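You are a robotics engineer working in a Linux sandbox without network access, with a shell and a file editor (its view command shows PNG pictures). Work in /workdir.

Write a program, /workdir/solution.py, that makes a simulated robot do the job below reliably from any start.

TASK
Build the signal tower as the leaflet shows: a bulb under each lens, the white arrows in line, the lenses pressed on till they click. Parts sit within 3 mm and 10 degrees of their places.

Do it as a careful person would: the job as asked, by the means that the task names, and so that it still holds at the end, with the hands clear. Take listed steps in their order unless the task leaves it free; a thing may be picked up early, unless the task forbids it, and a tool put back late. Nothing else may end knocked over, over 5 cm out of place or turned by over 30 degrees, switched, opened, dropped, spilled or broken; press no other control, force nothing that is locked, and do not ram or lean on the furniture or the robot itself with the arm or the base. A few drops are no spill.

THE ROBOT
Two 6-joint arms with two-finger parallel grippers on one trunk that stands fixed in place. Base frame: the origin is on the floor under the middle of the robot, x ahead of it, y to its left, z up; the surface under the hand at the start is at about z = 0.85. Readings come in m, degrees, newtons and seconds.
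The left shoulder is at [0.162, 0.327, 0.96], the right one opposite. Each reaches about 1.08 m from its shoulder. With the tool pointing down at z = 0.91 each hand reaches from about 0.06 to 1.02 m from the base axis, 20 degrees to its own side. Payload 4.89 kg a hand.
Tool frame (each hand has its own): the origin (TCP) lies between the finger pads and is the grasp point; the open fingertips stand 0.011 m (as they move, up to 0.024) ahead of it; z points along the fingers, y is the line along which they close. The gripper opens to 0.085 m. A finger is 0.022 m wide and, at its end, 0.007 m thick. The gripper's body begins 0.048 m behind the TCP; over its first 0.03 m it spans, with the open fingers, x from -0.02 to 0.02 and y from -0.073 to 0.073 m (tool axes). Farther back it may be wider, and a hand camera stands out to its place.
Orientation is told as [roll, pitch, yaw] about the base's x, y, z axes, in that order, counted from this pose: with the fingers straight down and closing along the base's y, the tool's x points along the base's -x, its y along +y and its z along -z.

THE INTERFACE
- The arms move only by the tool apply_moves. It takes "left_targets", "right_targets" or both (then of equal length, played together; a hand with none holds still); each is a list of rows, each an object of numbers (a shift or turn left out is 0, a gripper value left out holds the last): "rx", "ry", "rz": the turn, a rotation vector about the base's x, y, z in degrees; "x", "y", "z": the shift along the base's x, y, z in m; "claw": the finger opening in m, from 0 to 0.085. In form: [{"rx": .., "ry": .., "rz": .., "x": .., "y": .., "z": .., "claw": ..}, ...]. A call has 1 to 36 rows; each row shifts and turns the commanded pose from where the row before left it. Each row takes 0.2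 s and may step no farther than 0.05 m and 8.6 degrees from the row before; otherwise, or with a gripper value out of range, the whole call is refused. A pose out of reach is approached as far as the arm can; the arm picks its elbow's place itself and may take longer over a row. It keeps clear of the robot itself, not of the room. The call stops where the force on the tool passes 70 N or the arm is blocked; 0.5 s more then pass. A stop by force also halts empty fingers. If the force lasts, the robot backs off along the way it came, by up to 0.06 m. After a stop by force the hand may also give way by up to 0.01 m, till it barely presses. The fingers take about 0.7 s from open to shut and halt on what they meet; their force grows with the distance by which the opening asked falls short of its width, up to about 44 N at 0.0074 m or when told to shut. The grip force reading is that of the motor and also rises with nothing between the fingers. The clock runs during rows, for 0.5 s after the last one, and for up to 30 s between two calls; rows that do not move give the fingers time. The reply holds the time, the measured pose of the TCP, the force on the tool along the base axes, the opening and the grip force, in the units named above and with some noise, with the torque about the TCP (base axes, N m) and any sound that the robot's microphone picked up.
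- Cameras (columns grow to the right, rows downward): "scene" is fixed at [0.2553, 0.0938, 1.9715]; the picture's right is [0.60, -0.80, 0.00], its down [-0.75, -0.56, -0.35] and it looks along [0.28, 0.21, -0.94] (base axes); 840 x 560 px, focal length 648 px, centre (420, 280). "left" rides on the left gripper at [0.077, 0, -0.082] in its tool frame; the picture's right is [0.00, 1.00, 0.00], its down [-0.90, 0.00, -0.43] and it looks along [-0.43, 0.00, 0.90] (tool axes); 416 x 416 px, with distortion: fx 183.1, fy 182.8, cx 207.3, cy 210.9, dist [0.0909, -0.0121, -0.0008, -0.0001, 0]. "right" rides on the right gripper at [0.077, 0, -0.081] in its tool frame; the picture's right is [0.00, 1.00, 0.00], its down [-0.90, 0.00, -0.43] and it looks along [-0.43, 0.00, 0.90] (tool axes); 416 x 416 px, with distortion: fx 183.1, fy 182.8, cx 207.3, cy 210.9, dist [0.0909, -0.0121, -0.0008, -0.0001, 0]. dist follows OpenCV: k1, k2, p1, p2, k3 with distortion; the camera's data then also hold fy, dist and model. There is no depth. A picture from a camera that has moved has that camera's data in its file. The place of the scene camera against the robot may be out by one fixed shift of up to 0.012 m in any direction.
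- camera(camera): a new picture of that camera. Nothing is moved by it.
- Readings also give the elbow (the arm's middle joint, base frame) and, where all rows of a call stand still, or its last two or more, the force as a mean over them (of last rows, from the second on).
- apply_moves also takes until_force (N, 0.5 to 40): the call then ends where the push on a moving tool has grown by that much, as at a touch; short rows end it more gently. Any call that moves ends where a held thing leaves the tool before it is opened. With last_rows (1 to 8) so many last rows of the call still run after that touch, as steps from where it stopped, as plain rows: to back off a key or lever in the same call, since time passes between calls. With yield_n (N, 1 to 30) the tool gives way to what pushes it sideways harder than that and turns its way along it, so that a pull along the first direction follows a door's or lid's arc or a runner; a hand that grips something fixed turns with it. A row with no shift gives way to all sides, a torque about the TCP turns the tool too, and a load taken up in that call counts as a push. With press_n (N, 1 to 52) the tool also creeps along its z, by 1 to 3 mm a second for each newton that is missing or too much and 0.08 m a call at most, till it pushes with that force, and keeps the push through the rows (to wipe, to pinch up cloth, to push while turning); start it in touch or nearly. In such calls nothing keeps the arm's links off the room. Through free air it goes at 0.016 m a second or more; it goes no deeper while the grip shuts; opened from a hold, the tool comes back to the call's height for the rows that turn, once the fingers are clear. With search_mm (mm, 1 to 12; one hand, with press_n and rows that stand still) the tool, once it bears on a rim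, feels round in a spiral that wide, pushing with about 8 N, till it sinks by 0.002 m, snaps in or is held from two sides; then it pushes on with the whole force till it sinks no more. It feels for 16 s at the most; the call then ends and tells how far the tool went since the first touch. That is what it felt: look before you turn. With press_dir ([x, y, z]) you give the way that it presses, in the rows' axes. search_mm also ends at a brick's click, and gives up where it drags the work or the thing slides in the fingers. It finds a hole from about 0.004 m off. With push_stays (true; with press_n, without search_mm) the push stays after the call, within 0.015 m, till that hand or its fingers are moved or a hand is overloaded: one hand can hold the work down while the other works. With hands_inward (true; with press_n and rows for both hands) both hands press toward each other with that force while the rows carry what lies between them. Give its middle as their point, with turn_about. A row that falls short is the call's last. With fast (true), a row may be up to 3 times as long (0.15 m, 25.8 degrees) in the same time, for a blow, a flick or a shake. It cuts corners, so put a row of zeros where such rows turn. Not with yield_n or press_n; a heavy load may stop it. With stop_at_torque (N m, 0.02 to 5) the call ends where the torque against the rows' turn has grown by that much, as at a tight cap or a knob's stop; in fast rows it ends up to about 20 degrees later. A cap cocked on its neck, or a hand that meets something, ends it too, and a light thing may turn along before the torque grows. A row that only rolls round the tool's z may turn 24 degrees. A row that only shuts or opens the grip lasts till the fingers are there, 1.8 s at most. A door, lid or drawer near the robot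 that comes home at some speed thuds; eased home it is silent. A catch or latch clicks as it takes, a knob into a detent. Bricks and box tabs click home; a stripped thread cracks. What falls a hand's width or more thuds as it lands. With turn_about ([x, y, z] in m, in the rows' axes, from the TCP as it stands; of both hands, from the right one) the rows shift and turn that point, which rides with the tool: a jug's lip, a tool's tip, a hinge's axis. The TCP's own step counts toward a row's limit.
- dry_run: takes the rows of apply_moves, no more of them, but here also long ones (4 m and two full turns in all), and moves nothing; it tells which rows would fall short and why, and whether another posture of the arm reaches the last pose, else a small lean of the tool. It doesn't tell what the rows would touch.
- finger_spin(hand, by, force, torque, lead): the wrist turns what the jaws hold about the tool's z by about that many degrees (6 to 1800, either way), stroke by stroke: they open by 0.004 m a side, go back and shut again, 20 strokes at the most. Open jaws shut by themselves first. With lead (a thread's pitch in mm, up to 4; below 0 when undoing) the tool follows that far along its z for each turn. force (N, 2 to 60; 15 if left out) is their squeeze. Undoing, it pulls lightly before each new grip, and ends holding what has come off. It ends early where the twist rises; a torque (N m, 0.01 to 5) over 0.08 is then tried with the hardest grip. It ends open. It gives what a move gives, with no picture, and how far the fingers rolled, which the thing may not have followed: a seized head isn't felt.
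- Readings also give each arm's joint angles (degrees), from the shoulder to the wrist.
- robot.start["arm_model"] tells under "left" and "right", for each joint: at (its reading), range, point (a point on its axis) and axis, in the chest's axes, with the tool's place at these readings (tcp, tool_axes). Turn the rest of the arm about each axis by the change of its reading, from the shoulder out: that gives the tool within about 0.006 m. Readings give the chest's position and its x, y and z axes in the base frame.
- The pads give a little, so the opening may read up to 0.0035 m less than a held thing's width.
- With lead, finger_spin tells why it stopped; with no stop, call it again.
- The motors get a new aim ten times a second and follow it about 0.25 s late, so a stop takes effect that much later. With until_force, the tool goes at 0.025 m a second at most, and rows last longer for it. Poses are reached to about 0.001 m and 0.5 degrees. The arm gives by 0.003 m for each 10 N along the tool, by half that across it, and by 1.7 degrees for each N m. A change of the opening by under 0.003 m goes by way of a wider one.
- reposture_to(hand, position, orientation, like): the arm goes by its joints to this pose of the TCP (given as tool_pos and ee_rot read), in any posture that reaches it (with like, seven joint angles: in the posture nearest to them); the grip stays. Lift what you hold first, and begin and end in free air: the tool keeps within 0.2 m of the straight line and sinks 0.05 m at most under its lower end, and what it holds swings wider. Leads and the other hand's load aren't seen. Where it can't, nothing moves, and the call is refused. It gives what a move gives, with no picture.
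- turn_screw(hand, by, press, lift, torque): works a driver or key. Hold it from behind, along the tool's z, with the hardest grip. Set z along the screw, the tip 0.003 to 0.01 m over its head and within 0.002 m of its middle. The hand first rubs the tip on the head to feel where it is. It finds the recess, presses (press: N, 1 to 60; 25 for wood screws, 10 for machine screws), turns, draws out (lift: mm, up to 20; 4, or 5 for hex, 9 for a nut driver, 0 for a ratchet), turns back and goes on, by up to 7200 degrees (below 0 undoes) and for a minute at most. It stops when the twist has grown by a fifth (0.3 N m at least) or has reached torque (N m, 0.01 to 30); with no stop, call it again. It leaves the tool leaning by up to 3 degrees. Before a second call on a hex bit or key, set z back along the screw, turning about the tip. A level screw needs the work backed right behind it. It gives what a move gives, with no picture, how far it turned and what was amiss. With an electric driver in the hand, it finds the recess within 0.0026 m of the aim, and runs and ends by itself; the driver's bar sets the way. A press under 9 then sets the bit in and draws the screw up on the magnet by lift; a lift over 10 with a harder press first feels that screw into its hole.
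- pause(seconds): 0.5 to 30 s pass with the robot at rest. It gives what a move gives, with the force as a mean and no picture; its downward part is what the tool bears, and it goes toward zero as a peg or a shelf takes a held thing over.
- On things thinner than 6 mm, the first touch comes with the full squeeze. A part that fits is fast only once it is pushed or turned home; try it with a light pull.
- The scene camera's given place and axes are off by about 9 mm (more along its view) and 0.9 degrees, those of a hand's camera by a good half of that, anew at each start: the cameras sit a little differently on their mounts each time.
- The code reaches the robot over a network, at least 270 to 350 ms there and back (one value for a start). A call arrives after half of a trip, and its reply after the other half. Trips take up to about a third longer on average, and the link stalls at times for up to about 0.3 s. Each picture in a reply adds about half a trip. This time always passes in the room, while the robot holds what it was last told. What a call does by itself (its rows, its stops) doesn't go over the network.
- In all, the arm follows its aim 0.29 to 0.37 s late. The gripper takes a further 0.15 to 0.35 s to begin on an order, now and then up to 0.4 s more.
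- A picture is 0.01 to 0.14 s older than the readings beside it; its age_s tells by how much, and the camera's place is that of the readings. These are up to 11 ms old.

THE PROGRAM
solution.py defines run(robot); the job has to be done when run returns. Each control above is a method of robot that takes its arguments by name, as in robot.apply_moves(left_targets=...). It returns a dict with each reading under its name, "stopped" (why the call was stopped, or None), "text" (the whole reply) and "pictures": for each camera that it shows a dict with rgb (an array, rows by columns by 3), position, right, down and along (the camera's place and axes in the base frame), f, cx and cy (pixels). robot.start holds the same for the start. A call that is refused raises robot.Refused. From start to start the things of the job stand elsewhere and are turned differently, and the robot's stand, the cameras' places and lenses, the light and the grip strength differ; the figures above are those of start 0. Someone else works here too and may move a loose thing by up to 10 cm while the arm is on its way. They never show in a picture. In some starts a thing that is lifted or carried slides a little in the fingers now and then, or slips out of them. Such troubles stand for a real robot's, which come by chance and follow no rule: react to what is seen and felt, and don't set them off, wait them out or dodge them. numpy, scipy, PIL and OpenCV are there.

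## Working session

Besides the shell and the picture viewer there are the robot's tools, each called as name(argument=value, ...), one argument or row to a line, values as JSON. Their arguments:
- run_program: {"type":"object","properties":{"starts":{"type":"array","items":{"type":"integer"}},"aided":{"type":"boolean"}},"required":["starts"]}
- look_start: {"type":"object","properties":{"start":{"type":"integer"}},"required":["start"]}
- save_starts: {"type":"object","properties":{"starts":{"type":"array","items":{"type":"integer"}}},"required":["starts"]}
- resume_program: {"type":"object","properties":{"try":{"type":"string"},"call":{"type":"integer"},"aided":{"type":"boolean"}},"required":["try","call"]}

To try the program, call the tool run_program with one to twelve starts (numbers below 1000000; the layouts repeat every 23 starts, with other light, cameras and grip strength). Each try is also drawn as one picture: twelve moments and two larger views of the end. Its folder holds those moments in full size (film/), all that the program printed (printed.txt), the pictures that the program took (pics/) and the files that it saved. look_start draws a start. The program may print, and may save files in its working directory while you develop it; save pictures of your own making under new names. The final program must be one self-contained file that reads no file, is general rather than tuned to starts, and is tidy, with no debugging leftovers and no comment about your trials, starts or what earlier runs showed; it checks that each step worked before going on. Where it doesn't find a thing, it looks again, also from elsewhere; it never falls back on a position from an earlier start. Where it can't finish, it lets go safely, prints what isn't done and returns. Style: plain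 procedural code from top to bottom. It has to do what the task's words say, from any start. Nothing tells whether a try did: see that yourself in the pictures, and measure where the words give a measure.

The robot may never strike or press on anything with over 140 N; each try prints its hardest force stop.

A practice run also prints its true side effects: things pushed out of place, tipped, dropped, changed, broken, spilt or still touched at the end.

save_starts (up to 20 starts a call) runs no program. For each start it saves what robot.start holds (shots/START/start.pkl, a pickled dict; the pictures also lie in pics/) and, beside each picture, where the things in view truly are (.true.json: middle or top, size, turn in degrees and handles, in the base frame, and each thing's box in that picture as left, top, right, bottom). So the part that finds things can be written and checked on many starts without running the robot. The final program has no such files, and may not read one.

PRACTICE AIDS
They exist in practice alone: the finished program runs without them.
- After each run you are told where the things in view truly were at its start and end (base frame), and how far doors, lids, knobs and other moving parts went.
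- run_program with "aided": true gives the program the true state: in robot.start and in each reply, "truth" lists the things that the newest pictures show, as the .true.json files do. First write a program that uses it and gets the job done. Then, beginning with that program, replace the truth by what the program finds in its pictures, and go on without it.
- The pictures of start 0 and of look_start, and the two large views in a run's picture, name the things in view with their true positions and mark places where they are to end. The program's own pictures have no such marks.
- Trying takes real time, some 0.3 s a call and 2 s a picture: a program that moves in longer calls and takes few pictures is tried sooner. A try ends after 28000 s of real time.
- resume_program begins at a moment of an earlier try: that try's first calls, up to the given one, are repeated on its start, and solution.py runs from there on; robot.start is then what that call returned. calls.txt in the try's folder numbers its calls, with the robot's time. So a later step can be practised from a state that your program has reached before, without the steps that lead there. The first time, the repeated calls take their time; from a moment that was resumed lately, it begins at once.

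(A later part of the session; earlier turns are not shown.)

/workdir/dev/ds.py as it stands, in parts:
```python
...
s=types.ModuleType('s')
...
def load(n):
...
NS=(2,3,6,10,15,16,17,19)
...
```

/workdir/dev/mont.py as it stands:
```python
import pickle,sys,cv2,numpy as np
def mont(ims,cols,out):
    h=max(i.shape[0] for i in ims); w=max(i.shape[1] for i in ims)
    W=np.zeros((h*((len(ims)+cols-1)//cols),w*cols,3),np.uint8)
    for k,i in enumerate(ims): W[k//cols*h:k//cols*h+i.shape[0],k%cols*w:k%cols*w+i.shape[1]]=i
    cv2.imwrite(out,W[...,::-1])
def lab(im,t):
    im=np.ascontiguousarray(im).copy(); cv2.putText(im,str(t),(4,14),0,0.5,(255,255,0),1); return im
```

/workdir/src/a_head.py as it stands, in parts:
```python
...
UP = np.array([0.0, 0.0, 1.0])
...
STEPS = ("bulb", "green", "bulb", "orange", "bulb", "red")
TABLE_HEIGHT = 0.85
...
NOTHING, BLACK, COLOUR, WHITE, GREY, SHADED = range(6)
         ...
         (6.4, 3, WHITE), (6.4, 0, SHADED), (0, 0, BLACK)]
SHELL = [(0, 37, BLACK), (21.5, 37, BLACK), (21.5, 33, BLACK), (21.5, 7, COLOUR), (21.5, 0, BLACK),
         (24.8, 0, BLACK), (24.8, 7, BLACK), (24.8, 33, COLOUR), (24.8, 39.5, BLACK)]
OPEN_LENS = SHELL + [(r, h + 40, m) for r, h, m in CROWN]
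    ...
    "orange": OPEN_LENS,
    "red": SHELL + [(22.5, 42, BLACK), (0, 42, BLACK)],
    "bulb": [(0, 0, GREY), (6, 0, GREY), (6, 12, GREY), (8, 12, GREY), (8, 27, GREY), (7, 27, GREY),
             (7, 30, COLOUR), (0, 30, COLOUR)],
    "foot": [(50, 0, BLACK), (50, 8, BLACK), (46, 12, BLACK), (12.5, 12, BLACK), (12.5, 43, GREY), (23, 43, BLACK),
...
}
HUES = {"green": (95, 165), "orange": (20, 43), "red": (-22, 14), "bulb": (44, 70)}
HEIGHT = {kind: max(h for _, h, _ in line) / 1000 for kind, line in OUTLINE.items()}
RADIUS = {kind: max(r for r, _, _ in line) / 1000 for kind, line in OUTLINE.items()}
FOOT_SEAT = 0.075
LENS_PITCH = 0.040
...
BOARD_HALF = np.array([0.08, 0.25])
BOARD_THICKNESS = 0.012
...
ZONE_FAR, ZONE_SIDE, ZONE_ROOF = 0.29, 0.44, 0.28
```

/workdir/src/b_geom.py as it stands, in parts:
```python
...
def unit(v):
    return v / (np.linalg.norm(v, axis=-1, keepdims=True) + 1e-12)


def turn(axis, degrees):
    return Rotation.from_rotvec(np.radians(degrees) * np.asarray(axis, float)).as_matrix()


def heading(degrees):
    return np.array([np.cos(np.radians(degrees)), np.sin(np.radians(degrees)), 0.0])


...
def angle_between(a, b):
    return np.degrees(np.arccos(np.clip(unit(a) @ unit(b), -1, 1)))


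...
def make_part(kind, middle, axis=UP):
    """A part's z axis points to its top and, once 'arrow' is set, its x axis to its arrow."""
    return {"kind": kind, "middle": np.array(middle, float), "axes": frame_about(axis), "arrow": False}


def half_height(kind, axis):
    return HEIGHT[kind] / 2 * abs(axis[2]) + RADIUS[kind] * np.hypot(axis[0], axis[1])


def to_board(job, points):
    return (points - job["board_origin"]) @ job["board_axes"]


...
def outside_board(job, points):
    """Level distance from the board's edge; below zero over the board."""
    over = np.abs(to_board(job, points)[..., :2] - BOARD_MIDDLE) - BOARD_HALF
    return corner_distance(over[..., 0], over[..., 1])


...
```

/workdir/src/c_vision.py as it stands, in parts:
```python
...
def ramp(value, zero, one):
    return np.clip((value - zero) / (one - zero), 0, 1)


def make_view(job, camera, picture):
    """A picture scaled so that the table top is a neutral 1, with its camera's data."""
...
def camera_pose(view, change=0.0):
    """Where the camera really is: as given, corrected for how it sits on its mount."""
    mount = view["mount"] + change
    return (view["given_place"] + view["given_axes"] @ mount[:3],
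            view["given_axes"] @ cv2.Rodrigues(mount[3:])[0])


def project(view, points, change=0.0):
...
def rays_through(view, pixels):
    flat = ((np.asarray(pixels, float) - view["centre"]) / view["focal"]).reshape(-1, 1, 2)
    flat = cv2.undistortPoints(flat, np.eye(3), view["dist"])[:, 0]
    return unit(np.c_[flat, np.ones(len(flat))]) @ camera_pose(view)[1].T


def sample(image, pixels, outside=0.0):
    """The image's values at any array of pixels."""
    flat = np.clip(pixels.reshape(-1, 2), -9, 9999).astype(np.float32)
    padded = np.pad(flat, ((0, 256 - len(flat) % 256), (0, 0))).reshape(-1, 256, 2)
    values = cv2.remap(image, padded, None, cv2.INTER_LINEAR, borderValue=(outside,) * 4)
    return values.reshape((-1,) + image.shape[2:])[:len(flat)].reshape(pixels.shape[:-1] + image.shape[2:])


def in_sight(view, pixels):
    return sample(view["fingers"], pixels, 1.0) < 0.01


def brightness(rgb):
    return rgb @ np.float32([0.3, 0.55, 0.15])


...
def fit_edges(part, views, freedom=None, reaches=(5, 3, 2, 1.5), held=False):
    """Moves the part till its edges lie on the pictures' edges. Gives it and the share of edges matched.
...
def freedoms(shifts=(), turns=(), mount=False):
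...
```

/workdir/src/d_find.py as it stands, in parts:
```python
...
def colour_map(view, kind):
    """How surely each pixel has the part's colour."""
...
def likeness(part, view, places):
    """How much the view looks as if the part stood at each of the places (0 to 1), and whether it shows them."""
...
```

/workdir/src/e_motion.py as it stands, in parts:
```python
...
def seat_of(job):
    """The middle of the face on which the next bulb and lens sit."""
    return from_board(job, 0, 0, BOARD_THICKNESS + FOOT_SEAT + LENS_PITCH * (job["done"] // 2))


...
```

View /workdir/v/a.png

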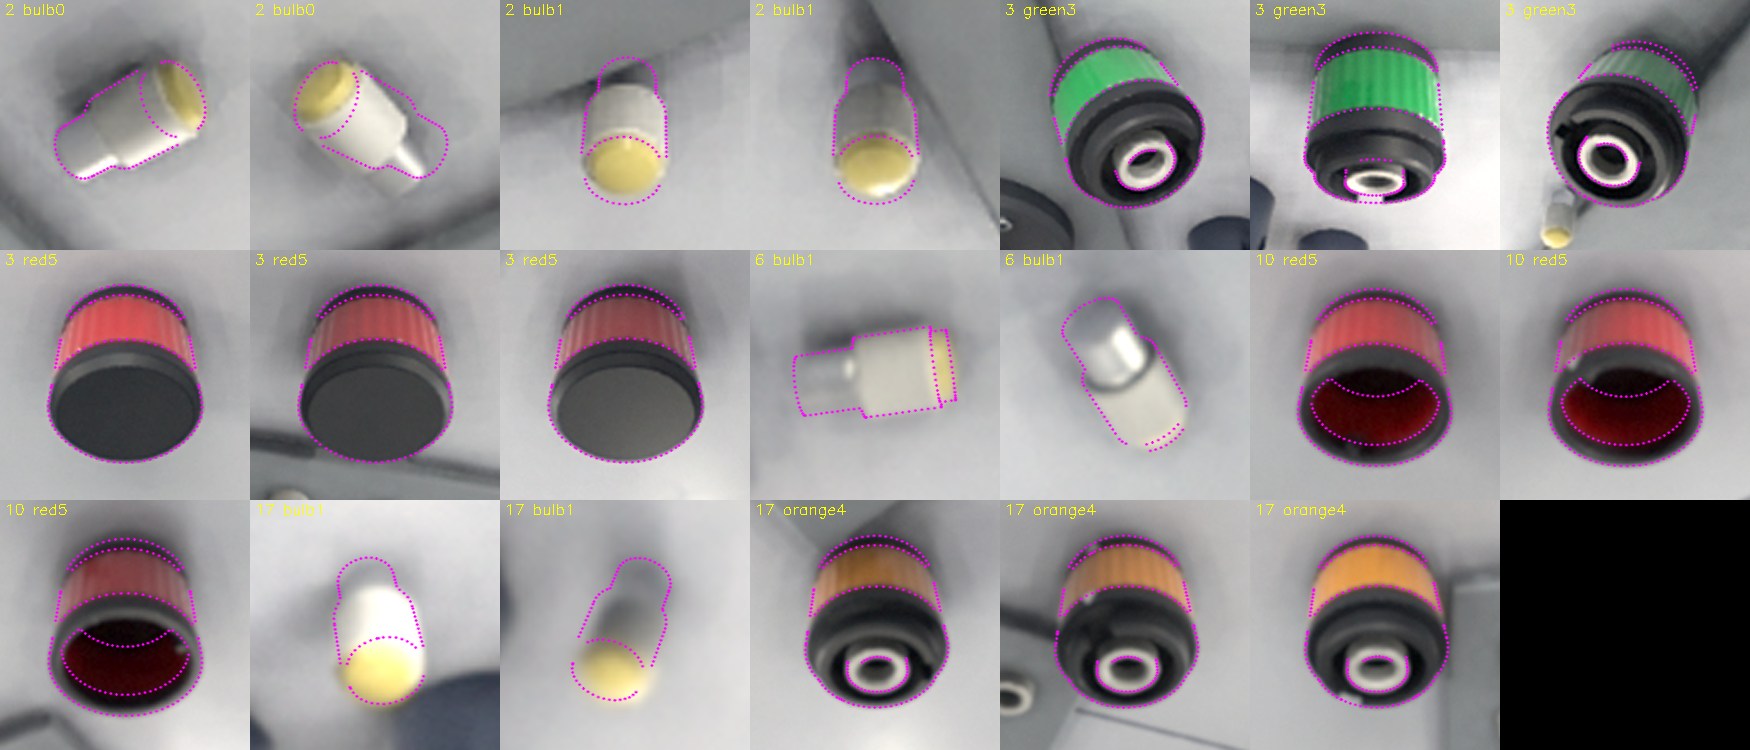

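```bash
cd /workdir; python3 - <<'E'
p='src/a_head.py'; t=open(p).read()
t=t.replace('''[(0, 37, BLACK), (21.5, 37, BLACK), (21.5, 33, BLACK), (21.5, 7, COLOUR), (21.5, 0, BLACK),
         (24.8, 0, BLACK), (24.8, 7, BLACK), (24.8, 33, COLOUR), (24.8, 39.5, BLACK)]''','''[(0, 37, BLACK), (21.5, 37, BLACK), (21.5, 32, BLACK), (21.5, 7.8, COLOUR), (21.5, 0, BLACK),
         (24.8, 0, BLACK), (24.8, 7.8, BLACK), (24.8, 32.6, COLOUR), (24.8, 39.4, BLACK)]''')
t=t.replace('''[(0, 0, GREY), (6, 0, GREY), (6, 12, GREY), (8, 12, GREY), (8, 27, GREY), (7, 27, GREY),
             (7, 30, COLOUR), (0, 30, COLOUR)]''','''[(0, 0, GREY), (5.9, 0, GREY), (5.9, 12, GREY), (7.9, 12, WHITE), (7.9, 26.3, WHITE),
             (6.4, 27, WHITE), (6.4, 29, COLOUR), (5.4, 30, COLOUR), (0, 30, COLOUR)]''')
t=t.replace('"orange": (20, 43), "red": (-22, 14), "bulb": (44, 70)','"orange": (15, 37), "red": (-20, 10), "bulb": (40, 66)').replace('"green": (95, 165)','"green": (110, 160)').replace("(22.5, 42, BLACK)","(22.2, 42, BLACK)")
t=t.replace("FOOT_SEAT =","""# Heights of the white arrows' broad ends and tips, in mm.
ARROWS = {"green": [(7, 1), (33, 39)], "orange": [(7, 1), (33, 39)], "red": [(7, 1)], "foot": [(67, 73.5)]}
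FOOT_SEAT =""")
open(p,'w').write(t)
import pickle,numpy as np
f='runs/007_start16/log.pkl';D=pickle.load(open(f,'rb'))
D['origin']=np.array([0.8132,-0.1485,0.85]);pickle.dump(D,open(f,'wb'))
E
cat >> src/d_find.py <<'E'
def grid(xs, ys):
    return np.stack(np.meshgrid(xs, ys, [0.0], indexing="ij"), axis=-1)[:, :, 0]


def fit_loose(part, views, reaches=(5, 3, 2, 1.5)):
    """Fits a part at rest. A bulb is too faint to show a small tilt: it is taken to stand or to lie flat."""
    freedom = None
    if part["kind"] == "bulb":
        freedom = freedoms(np.diag([0.01, 0.01, 0.0006]), [0.3 * UP] if part["axes"][2, 2] < 0.7 else [])
    return fit_edges(part, views, freedom, reaches)


def agreement(part, views):
    """The part's likeness in each of the views that show it."""
    scores = [likeness(part, view, part["middle"][None]) for view in views]
    return [score[0] for score, shown in scores if shown[0]]


def identify(job, kind, views, near, radius):
    """The part that best explains the views near a place, whichever way up it rests; None if there is none."""
    steps = np.arange(-radius, radius, 0.001 if kind == "bulb" else 0.002)
    spots = (grid(steps, steps) + [near[0], near[1], job["board_origin"][2]]).reshape(-1, 3)
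    beyond = outside_board(job, spots)
    on_flange = np.linalg.norm(to_board(job, spots), axis=1) < RADIUS["foot"]
    spots = np.vstack([spots[beyond > -0.006], spots[beyond < 0.006] + BOARD_THICKNESS * UP,
                       spots[on_flange] + 2 * BOARD_THICKNESS * UP])
    axes = [UP] + [heading(degrees) for degrees in range(0, 360, 30)]
    if kind != "bulb":
        axes += [-UP] + [sign * turn(heading(degrees), 17) @ UP for degrees in range(0, 360, 60) for sign in (1, -1)]
    guesses = []
    for axis in axes:
        places = spots + half_height(kind, axis) * UP
        guess = make_part(kind, places.mean(axis=0), axis)
        total = sum(likeness(guess, view, places)[0] for view in views)
        guesses.append((total.max(), make_part(kind, places[total.argmax()], axis)))
    guesses.sort(key=lambda guess: -guess[0])
    best, best_score = None, 0.0
    for _, guess in guesses[:4]:
        part, matched = fit_loose(guess, views, (3, 2, 2, 1.5))
        scores = agreement(part, views)
        if scores and max(scores) > 0.55 and matched > 0.3 and np.mean(scores) + matched > best_score:
            best, best_score = dict(part, score=np.mean(scores)), np.mean(scores) + matched
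    return best


def find_arrow(part, views):
    """The part with its x axis through its white arrow, and how squarely that was seen; None if it wasn't."""
    kind = part["kind"]
    degrees = np.arange(360)
    outward = np.array([heading(d) for d in degrees]) @ part["axes"].T
    total, weight, facing = np.zeros(360), np.zeros(360), np.zeros(360)
    for view in views:
        grey, eye = brightness(view["rgb"]), camera_pose(view)[0]
        contrasts = []
        for broad, tip in ARROWS[kind]:
            heights = (broad + np.array([0.15, 0.35, 0.55]) * (tip - broad)) / 1000 - HEIGHT[kind] / 2
            ring = part["middle"] + 0.025 * outward + heights[:, None, None] * part["axes"][:, 2]
            pixels = project(view, ring)
            line = sample(grey, pixels).mean(axis=0)
            line = np.mean([np.roll(line, k) for k in range(-3, 4)], axis=0)
            beside = np.maximum(np.roll(line, 14), np.roll(line, -14))
            contrasts.append((line - beside) / (line + beside + 0.1))
        square = np.sum(outward * unit(eye - ring[1]), axis=1) * in_sight(view, pixels[1])
        share = ramp(square, 0.1, 0.4)
        total += share * (np.min(contrasts, axis=0) + np.mean(contrasts, axis=0)) / 2
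        weight += share
        facing = np.maximum(facing, square)
    score = total / (weight + 0.15)
    peak = score.argmax()
    if score[peak] < 0.13:
        return None, 0.0
    around = peak + np.arange(-8, 9)
    centre = np.average(around, weights=np.maximum(score[around % 360] - score[peak] / 2, 0))
    return dict(part, axes=part["axes"] @ turn(UP, centre), arrow=True, dbg=score), facing[peak]


def coloured_spots(job, kind, views):
    """Places near the board at which the views show the part's colour, the best supported first."""
    found = []
    for view in views:
        count, _, stats, middles = cv2.connectedComponentsWithStats(np.uint8(colour_map(view, kind) > 0.3))
        eye = camera_pose(view)[0]
        for area, ray in zip(stats[1:, cv2.CC_STAT_AREA], rays_through(view, np.nan_to_num(middles))[1:]):
            if ray[2] > -0.35:
                continue
            distance = (job["board_origin"][2] + 0.025 - eye[2]) / ray[2]
            size = np.sqrt(area) * distance / view["focal"][0] / RADIUS[kind]
            x, y, _ = to_board(job, eye + distance * ray)
            if 0.3 < size < 3 and -0.4 < x < ZONE_FAR and abs(y) < ZONE_SIDE:
                found.append((eye + distance * ray, min(size, 1.5)))
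    spots = []
    while found:
        groups = [[f for f in found if np.linalg.norm(f[0] - place) < RADIUS[kind] + 0.015] for place, _ in found]
        group = max(groups, key=lambda members: sum(size for _, size in members))
        spots.append(np.mean([place for place, _ in group], axis=0))
        found = [f for f in found if not any(f is member for member in group)]
    return spots


def find_parts(job, views):
    """All loose parts that the views show."""
    parts = []
    for kind in dict.fromkeys(STEPS[job["done"]:]):
        wanted = STEPS[job["done"]:].count(kind)
        found = [identify(job, kind, views, spot, 0.03) for spot in coloured_spots(job, kind, views)[:wanted + 3]]
        for part in sorted(filter(None, found), key=lambda part: -part["score"]):
            taken = [other["middle"] for other in parts if other["kind"] == kind]
            apart = min(np.linalg.norm((part["middle"] - place)[:2]) for place in taken + [seat_of(job)])
            if len(taken) < wanted and apart > 0.02 and part["score"] > (0.2 if kind == "bulb" else 0.4):
                parts.append(part)
    return parts


def find_clutter(job, views):
    """Dark, tall things round the board as upright cylinders: columns that no two views see through."""
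    cell = 0.003
    cells = job["board_origin"] + grid(np.arange(-0.25, ZONE_FAR + 0.06, cell),
                                       np.arange(-ZONE_SIDE, ZONE_SIDE, cell)) @ job["board_axes"].T
    light = [cv2.morphologyEx(np.float32(view["rgb"].min(axis=2) > 0.4), cv2.MORPH_OPEN, np.ones((5, 5)))
             for view in views]
    standing = np.linalg.norm(to_board(job, cells), axis=2) > RADIUS["foot"] + 0.01
    heights = np.zeros(standing.shape)
    for height in np.arange(0.025, ZONE_ROOF, 0.005):
        pixels = [project(view, cells[standing] + height * UP) for view in views]
        seen = sum(in_sight(view, at) for view, at in zip(views, pixels))
        through = sum(sample(image, at) > 0.5 for image, at in zip(light, pixels))
        standing[standing] = (through <= seen // 5) & ((seen >= 2) | (height > 0.07))
        heights[standing] = height + 0.003
    depth = cv2.distanceTransform(np.pad(np.uint8(heights > 0.085), 1), cv2.DIST_L2, 5)[1:-1, 1:-1] * cell
    clutter = []
    while depth.max() > 0.012:
        best = np.unravel_index(depth.argmax(), depth.shape)
        covered = np.linalg.norm(cells - cells[best], axis=2) <= depth[best]
        top = job["board_origin"][2] + np.percentile(heights[covered], 30)
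        clutter.append((*cells[best][:2], depth[best] + 0.002, top))
        depth[covered] = 0
    return clutter


def find_boards(views):
    """Likely poses (place, degrees) of the kit board: a grey oblong with the black foot in its middle."""
    cell = 0.005
    cells = grid(np.arange(0.1, 1.3, cell), np.arange(-1.0, 1.0, cell)) + (TABLE_HEIGHT + BOARD_THICKNESS) * UP
    around = grid(*[np.arange(-60, 61) * cell] * 2)
    from_middle = np.linalg.norm(around, axis=2)
    greys, darks, lights = [], [], []
    for view in views:
        pixels = project(view, cells)
        grey, shown = sample(brightness(view["rgb"]), pixels), in_sight(view, pixels)
        grey = grey / np.maximum(cv2.blur(cv2.morphologyEx(grey, cv2.MORPH_CLOSE, np.ones((51, 51))), (15, 15)), 0.6)
        darks.append(ramp(grey, 0.42, 0.3) * shown)
        lights.append(ramp(grey, 0.72, 0.86) * shown)
        greys.append(shown - darks[-1] - lights[-1])
    grey, dark, light = (np.float32(np.max(maps, axis=0)) for maps in (greys, darks, lights))

    def share(image, region):
        return cv2.filter2D(image, -1, np.float32(region) / region.sum(), borderType=cv2.BORDER_CONSTANT)

    scores, angles = [], np.arange(0, 180, 3)
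    for degrees in angles:
        beyond = (np.abs(around @ turn(UP, degrees))[..., :2] - BOARD_HALF).max(axis=2)
        scores.append(share(grey, (beyond < 0) & (from_middle > 0.06)) * share(light, (beyond > 0) & (beyond < 0.03)))
    score, boards = np.max(scores, axis=0) * share(dark, from_middle < 0.045), []
    while len(boards) < 3 and score.max() > 0.08:
        best = np.unravel_index(score.argmax(), score.shape)
        boards.append((cells[best], angles[np.argmax(np.array(scores)[(slice(None), *best)])], score.max()))
        score[np.linalg.norm(cells - cells[best], axis=2) < 0.08] = 0
    return boards


E
python3 dev/t2.py | grep '^ 16'
cat > dev/t4.py <<'E'
from ds import *
import json
for n in list(range(23))+[23,24,25,26,33,42,46,56,65,1000]:
    st=pickle.load(open(f'/workdir/shots/{n}/start.pkl','rb'))
    job=dict(reply=st,mount={'scene':np.zeros(6)})
    t=time.time(); B=s.find_boards([s.make_view(job,'scene',st['pictures']['scene'])])
    f=[t for c in('scene','left','right') for t in json.load(open(f'/workdir/shots/{n}/pics/000_{c}.true.json'))['things'] if 'foot' in t['name']]
    print(n,f[0]['centre'][:2] if f else '',*['%.3f %.3f %d %.2f |'%(*b[0][:2],b[1],b[2]) for b in B],'%.1fs'%(time.time()-t))
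E
python3 dev/t4.py
cat > dev/t5.py <<'E'
from ds import *
for n in NS:
    job,V,D=load(n); t0=time.time()
    vs=[v for v in V if v['tag'] in('survey','foot')]
    C=s.find_clutter(job,vs); t1=time.time()
    print(n,'clutter',[tuple(int(x) for x in (*s.to_board(job,np.array([c[0],c[1],0]))[:2]*1000,c[2]*1000,c[3]*1000-850)) for c in C],'%.1fs'%(t1-t0))
    P=s.find_parts(job,vs[:5]); T=[t for v in vs[:5] for t in v['truth']]
    o=[]
    for p in P:
        t=min((t for t in T if t['name'].startswith(p['kind'])),key=lambda t:np.linalg.norm(t['centre']-p['middle']))
        o.append('%s %.1f %d/%d s%.2f'%(p['kind'],np.linalg.norm(t['centre']-p['middle'])*1000,s.angle_between(p['axes'][:,2],s.UP),t['tilt'],p['score']))
    print('   ',' | '.join(o),'%.1fs'%(time.time()-t1))
E
python3 dev/t5.py
```

```text
 16 [-0.89  0.42 -0.04] 0.75 [-3.65 -3.12  1.53] [0.24 0.28 0.42] 0.3s
0 [0.53, 0.37] 0.525 0.375 162 0.36 | 0.710 0.305 147 0.24 | 0.950 -0.105 129 0.24 | 0.5s
1 [0.742, -0.078] 0.710 -0.065 135 0.41 | 0.665 -0.700 156 0.23 | 0.795 -0.190 93 0.19 | 0.5s
2 [0.53, 0.42] 0.465 0.620 129 0.33 | 0.530 0.405 150 0.27 | 0.330 0.685 0 0.24 | 0.5s
3 [0.53, 0.37] 0.525 0.380 162 0.36 | 0.320 -0.370 150 0.22 | 0.665 -0.085 51 0.22 | 0.5s
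4 [0.53, 0.37] 0.510 0.380 177 0.36 | 0.500 0.300 174 0.22 | 0.660 0.300 132 0.21 | 0.5s
5 [0.742, -0.078] 0.730 -0.085 135 0.40 | 0.720 -0.625 141 0.20 | 0.715 -0.710 102 0.19 | 0.5s
6 [0.63, 0.37] 0.645 0.360 165 0.39 | 0.800 0.290 135 0.28 | 0.565 0.375 0 0.25 | 0.4s
7 [0.53, 0.37] 0.525 0.355 177 0.38 | 0.990 -0.125 0 0.25 | 0.525 -0.640 126 0.22 | 0.4s
8  0.795 -0.180 135 0.46 | 0.775 -0.835 81 0.23 | 0.870 -0.335 90 0.20 | 0.4s
9  0.775 0.025 135 0.50 | 0.725 -0.650 57 0.24 | 0.855 -0.125 87 0.20 | 0.5s
10 [0.53, 0.42] 0.540 0.415 0 0.58 | 0.695 0.330 135 0.32 | 0.940 -0.030 0 0.23 | 0.5s
11  0.525 0.440 0 0.50 | 0.685 0.425 141 0.21 | 1.045 0.390 141 0.19 | 0.4s
12 [0.53, 0.37] 0.525 0.370 0 0.40 | 0.530 0.290 3 0.25 | 0.600 -0.255 90 0.22 | 0.4s
13  0.580 0.415 177 0.28 | 0.585 0.495 174 0.26 | 0.445 0.570 126 0.26 | 0.5s
14  0.770 0.005 129 0.39 | 0.825 -0.625 0 0.21 | 0.310 0.120 138 0.18 | 0.5s
15  0.635 0.355 177 0.37 | 0.350 0.440 0 0.22 | 0.840 0.805 87 0.21 | 0.5s
16  0.790 -0.135 135 0.41 | 0.550 0.205 135 0.29 | 0.860 -0.290 90 0.23 | 0.5s
17 [0.63, 0.37] 0.615 0.370 174 0.37 | 0.425 0.430 153 0.28 | 0.775 0.320 141 0.22 | 0.5s
18  0.585 0.395 162 0.37 | 0.925 0.005 0 0.22 | 0.980 -0.055 57 0.17 | 0.5s
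19  0.795 -0.160 135 0.39 | 0.880 -0.305 90 0.17 | 0.825 -0.765 144 0.17 | 0.5s
20 [0.742, -0.148] 0.735 -0.165 132 0.39 | 0.660 -0.755 135 0.23 | 0.660 -0.840 75 0.22 | 0.5s
21 [0.53, 0.37] 0.535 0.345 174 0.32 | 1.035 -0.135 12 0.22 | 0.655 -0.660 132 0.20 | 0.5s
22 [0.742, -0.007] 0.750 -0.005 135 0.40 | 0.740 -0.615 153 0.22 | 0.745 -0.695 69 0.21 | 0.5s
23 [0.53, 0.37] 0.540 0.355 0 0.33 | 0.720 0.310 144 0.22 | 0.770 0.375 144 0.19 | 0.5s
24 [0.742, -0.078] 0.720 -0.090 135 0.41 | 0.690 -0.720 153 0.24 | 0.810 -0.240 90 0.20 | 0.5s
25 [0.53, 0.42] 0.525 0.415 153 0.34 | 0.660 0.125 63 0.19 | 0.930 -0.070 24 0.19 | 0.4s
26 [0.53, 0.37] 0.520 0.395 0 0.46 | 0.955 -0.030 12 0.20 | 0.680 0.330 144 0.19 | 0.5s
33 [0.53, 0.42] 0.505 0.420 177 0.35 | 0.915 -0.055 0 0.24 | 0.675 0.340 141 0.23 | 0.5s
42 [0.813, -0.148] 0.800 -0.160 135 0.44 | 0.820 -0.810 84 0.19 | 0.880 -0.305 90 0.19 | 0.4s
46 [0.53, 0.37] 0.520 0.385 177 0.36 | 0.510 0.210 0 0.23 | 0.675 0.230 93 0.21 | 0.5s
56 [0.53, 0.42] 0.510 0.450 0 0.49 | 0.905 0.025 168 0.27 | 0.680 0.380 135 0.23 | 0.5s
65 [0.813, -0.148] 0.815 -0.140 132 0.40 | 0.900 -0.285 90 0.18 | 0.340 -0.560 0 0.17 | 0.5s
1000  0.535 0.445 0 0.33 | 0.530 0.525 0 0.27 | 1.070 0.505 147 0.20 | 0.4s
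2 clutter [(233, -49, 25, 118), (233, 52, 24, 118), (182, -100, 23, 118), (128, -55, 21, 128), (284, 109, 20, 118), (200, -88, 18, 93), (173, -1, 17, 123), (191, -31, 16, 103), (209, 52, 15, 108), (332, -400, 15, 103), (188, -76, 14, 98), (203, -46, 14, 98)] 0.2s
    bulb 1.0 0/0 s0.78 | bulb 1.4 0/0 s0.72 | bulb 1.6 90/90 s0.51 | green 1.6 0/0 s0.76 | orange 1.1 0/0 s0.73 | red 1.4 0/0 s0.79 5.5s
3 clutter [(179, -100, 25, 118), (233, -46, 25, 118), (230, 55, 23, 118), (128, -52, 21, 123), (281, 109, 21, 118), (191, -79, 16, 95), (260, 109, 16, 103), (203, -91, 14, 93), (167, -1, 14, 123), (203, -43, 14, 93)] 0.2s
    bulb 1.6 0/0 s0.82 | bulb 1.7 0/0 s0.79 | bulb 1.3 90/90 s0.23 | green 1.9 17/18 s0.74 | orange 2.0 0/0 s0.76 | red 1.9 0/0 s0.84 4.1s
6 clutter [(140, -58, 21, 118), (179, -97, 21, 98), (227, 52, 21, 118), (230, -52, 21, 113), (281, 106, 21, 115), (158, -67, 17, 108), (176, -76, 15, 98), (164, -4, 14, 123)] 0.2s
    bulb 1.9 0/0 s0.81 | bulb 1.0 0/0 s0.78 | bulb 2.5 90/90 s0.23 | green 1.6 21/21 s0.67 | orange 2.3 19/17 s0.74 | red 1.6 0/0 s0.71 4.2s
10 clutter [(134, -55, 21, 123), (230, -49, 21, 108), (227, 52, 21, 113), (281, 106, 20, 113), (185, -16, 14, 113)] 0.2s
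    bulb 1.1 0/0 s0.83 | bulb 1.2 0/0 s0.82 | bulb 1.1 0/0 s0.70 | green 2.2 17/15 s0.77 | orange 1.5 2/0 s0.68 | red 2.2 179/180 s0.72 3.4s
15 clutter [(233, -52, 23, 118), (230, 52, 21, 118), (140, -55, 21, 118), (287, 109, 18, 118), (179, 1, 17, 123), (188, -88, 15, 98), (188, -28, 15, 93), (191, -10, 15, 118)] 0.2s
    bulb 1.4 0/0 s0.77 | bulb 1.6 0/0 s0.73 | bulb 2.4 0/0 s0.50 | green 1.5 0/0 s0.80 | orange 1.2 17/17 s0.68 | red 1.3 0/0 s0.83 3.8s
16 clutter [(176, 1, 21, 118), (128, -55, 20, 123), (281, 109, 20, 113), (299, 106, 19, 113), (278, 424, 18, 143), (197, 1, 16, 113), (296, 427, 16, 133), (317, 109, 16, 98)] 0.2s
    bulb 1.6 0/0 s0.82 | bulb 1.4 0/0 s0.81 | bulb 1.7 0/0 s0.76 | green 1.5 0/0 s0.63 | orange 1.6 16/16 s0.74 | red 1.3 1/0 s0.64 3.4s
17 clutter [(131, -52, 23, 123), (182, -100, 23, 123), (230, -46, 23, 113), (227, 55, 21, 113), (281, 109, 19, 113), (248, 52, 14, 113), (164, 4, 14, 118)] 0.2s
    bulb 2.3 0/0 s0.81 | bulb 2.4 0/0 s0.75 | bulb 1.9 0/0 s0.49 | green 2.3 1/0 s0.77 | orange 2.3 0/0 s0.78 | red 1.9 2/0 s0.70 2.9s
19 clutter [(230, -49, 21, 118), (131, -55, 20, 123), (281, 109, 17, 118), (182, 4, 17, 118), (248, -58, 14, 113), (281, -55, 14, 103), (296, 115, 14, 117)] 0.2s
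    bulb 1.1 0/0 s0.82 | bulb 1.0 0/0 s0.79 | bulb 1.2 0/0 s0.77 | green 1.4 0/0 s0.78 | orange 0.8 1/0 s0.71 | red 2.1 1/180 s0.57 2.9s
```

```bash
cd /workdir
cat > dev/t6.py <<'E'
from ds import *
ims=[]
for n in (10,):
    job,V,D=load(n)
    for v in [V[i] for i in (1,3,4)]:
        ims.append(v['raw']); g=v['rgb'].min(2); ims.append(cv2.applyColorMap(np.uint8(np.clip(np.floor(g*10)/10,0,1)*255),cv2.COLORMAP_TURBO)[...,::-1])
for n in (2,25,18):
    st=pickle.load(open(f'/workdir/shots/{n}/start.pkl','rb'))
    v=s.make_view(dict(mount={'scene':np.zeros(6)}),'scene',st['pictures']['scene'])
    cells = s.grid(np.arange(0.1, .932, .002), np.arange(0,.832,.002)) + .862 * s.UP
    g=s.sample(s.brightness(v['rgb']),s.project(v,cells))
    ims.append(cv2.applyColorMap(np.uint8(np.clip(np.floor(g*10)/10,0,1)*255),cv2.COLORMAP_TURBO)[...,::-1])
ims[-1][-12:]=cv2.applyColorMap(np.uint8(np.floor(np.linspace(0,1.09,ims[-1].shape[1])*10)/10*255)[None],cv2.COLORMAP_TURBO)[...,::-1]
mont(ims[:6]+ims[6:7]+ims[8:],4,'/workdir/v/a.png')
E
python3 dev/t6.py
```

```text
(no output)
```

View /workdir/v/a.png

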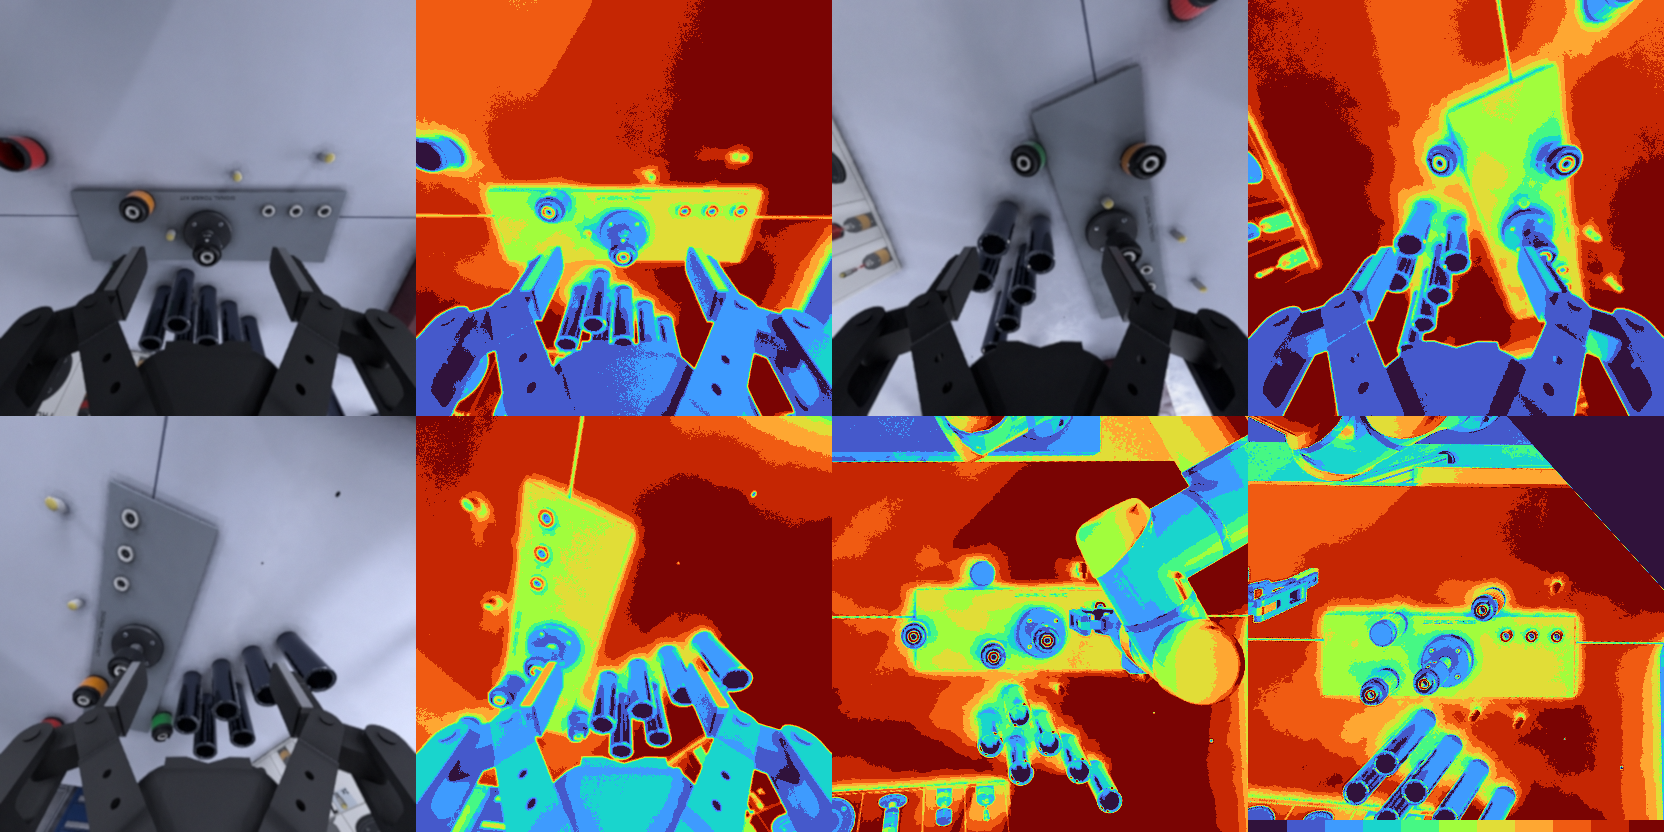

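```bash
cd /workdir && ls -la . src dev runs | head -120
```

```text
.:
total 64
drwxr-xr-x  9 agent agent  4096 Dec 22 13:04 .
drwxr-xr-x 22 root  root   4096 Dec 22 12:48 ..
drwxr-xr-x  2 agent agent  4096 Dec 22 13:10 dev
-rw-r--r--  1 agent agent   775 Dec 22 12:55 ls.py
drwxr-xr-x  2 agent agent  4096 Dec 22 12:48 pics
drwxr-xr-x 13 agent agent  4096 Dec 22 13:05 runs
drwxr-xr-x 35 agent agent  4096 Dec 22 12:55 shots
-rw-r--r--  1 agent agent 18860 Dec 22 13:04 solution.py
drwxr-xr-x  2 agent agent  4096 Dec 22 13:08 src
drwxr-xr-x  3 agent agent  4096 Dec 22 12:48 start0
drwxr-xr-x  2 agent agent  4096 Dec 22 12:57 v

dev:
total 60
drwxr-xr-x 2 agent agent 4096 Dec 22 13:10 .
drwxr-xr-x 9 agent agent 4096 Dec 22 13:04 ..
-rw-r--r-- 1 agent agent 1269 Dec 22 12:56 base.py
-rw-r--r-- 1 agent agent 1836 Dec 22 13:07 ds.py
-rw-r--r-- 1 agent agent 1384 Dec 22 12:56 e1.py
-rw-r--r-- 1 agent agent 3340 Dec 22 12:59 e2.py
-rw-r--r-- 1 agent agent 3046 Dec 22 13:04 e3.py
-rw-r--r-- 1 agent agent  434 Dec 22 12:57 mont.py
-rw-r--r-- 1 agent agent  762 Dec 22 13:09 mounts.pkl
-rw-r--r-- 1 agent agent 1052 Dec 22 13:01 t1.py
-rw-r--r-- 1 agent agent 2249 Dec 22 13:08 t2.py
-rw-r--r-- 1 agent agent 2310 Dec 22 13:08 t3.py
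-rw-r--r-- 1 agent agent  564 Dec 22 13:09 t4.py
-rw-r--r-- 1 agent agent  744 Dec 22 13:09 t5.py
-rw-r--r-- 1 agent agent  859 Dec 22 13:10 t6.py

runs:
total 52
drwxr-xr-x 13 agent agent 4096 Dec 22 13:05 .
drwxr-xr-x  9 agent agent 4096 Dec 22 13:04 ..
drwxr-xr-x  3 agent agent 4096 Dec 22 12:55 004_start19
drwxr-xr-x  4 agent agent 4096 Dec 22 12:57 005_start0
drwxr-xr-x  4 agent agent 4096 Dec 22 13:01 006_start0
drwxr-xr-x  4 agent agent 4096 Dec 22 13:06 007_start10
drwxr-xr-x  4 agent agent 4096 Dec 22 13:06 007_start15
drwxr-xr-x  4 agent agent 4096 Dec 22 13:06 007_start16
drwxr-xr-x  4 agent agent 4096 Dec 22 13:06 007_start17
drwxr-xr-x  4 agent agent 4096 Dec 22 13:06 007_start19
drwxr-xr-x  4 agent agent 4096 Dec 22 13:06 007_start2
drwxr-xr-x  4 agent agent 4096 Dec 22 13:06 007_start3
drwxr-xr-x  4 agent agent 4096 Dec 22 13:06 007_start6

src:
total 52
drwxr-xr-x 2 agent agent  4096 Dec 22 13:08 .
drwxr-xr-x 9 agent agent  4096 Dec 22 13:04 ..
-rw-r--r-- 1 agent agent  2454 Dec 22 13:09 a_head.py
-rw-r--r-- 1 agent agent  1839 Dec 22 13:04 b_geom.py
-rw-r--r-- 1 agent agent 10706 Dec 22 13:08 c_vision.py
-rw-r--r-- 1 agent agent 11704 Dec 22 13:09 d_find.py
-rw-r--r-- 1 agent agent 11963 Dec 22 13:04 e_motion.py
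```

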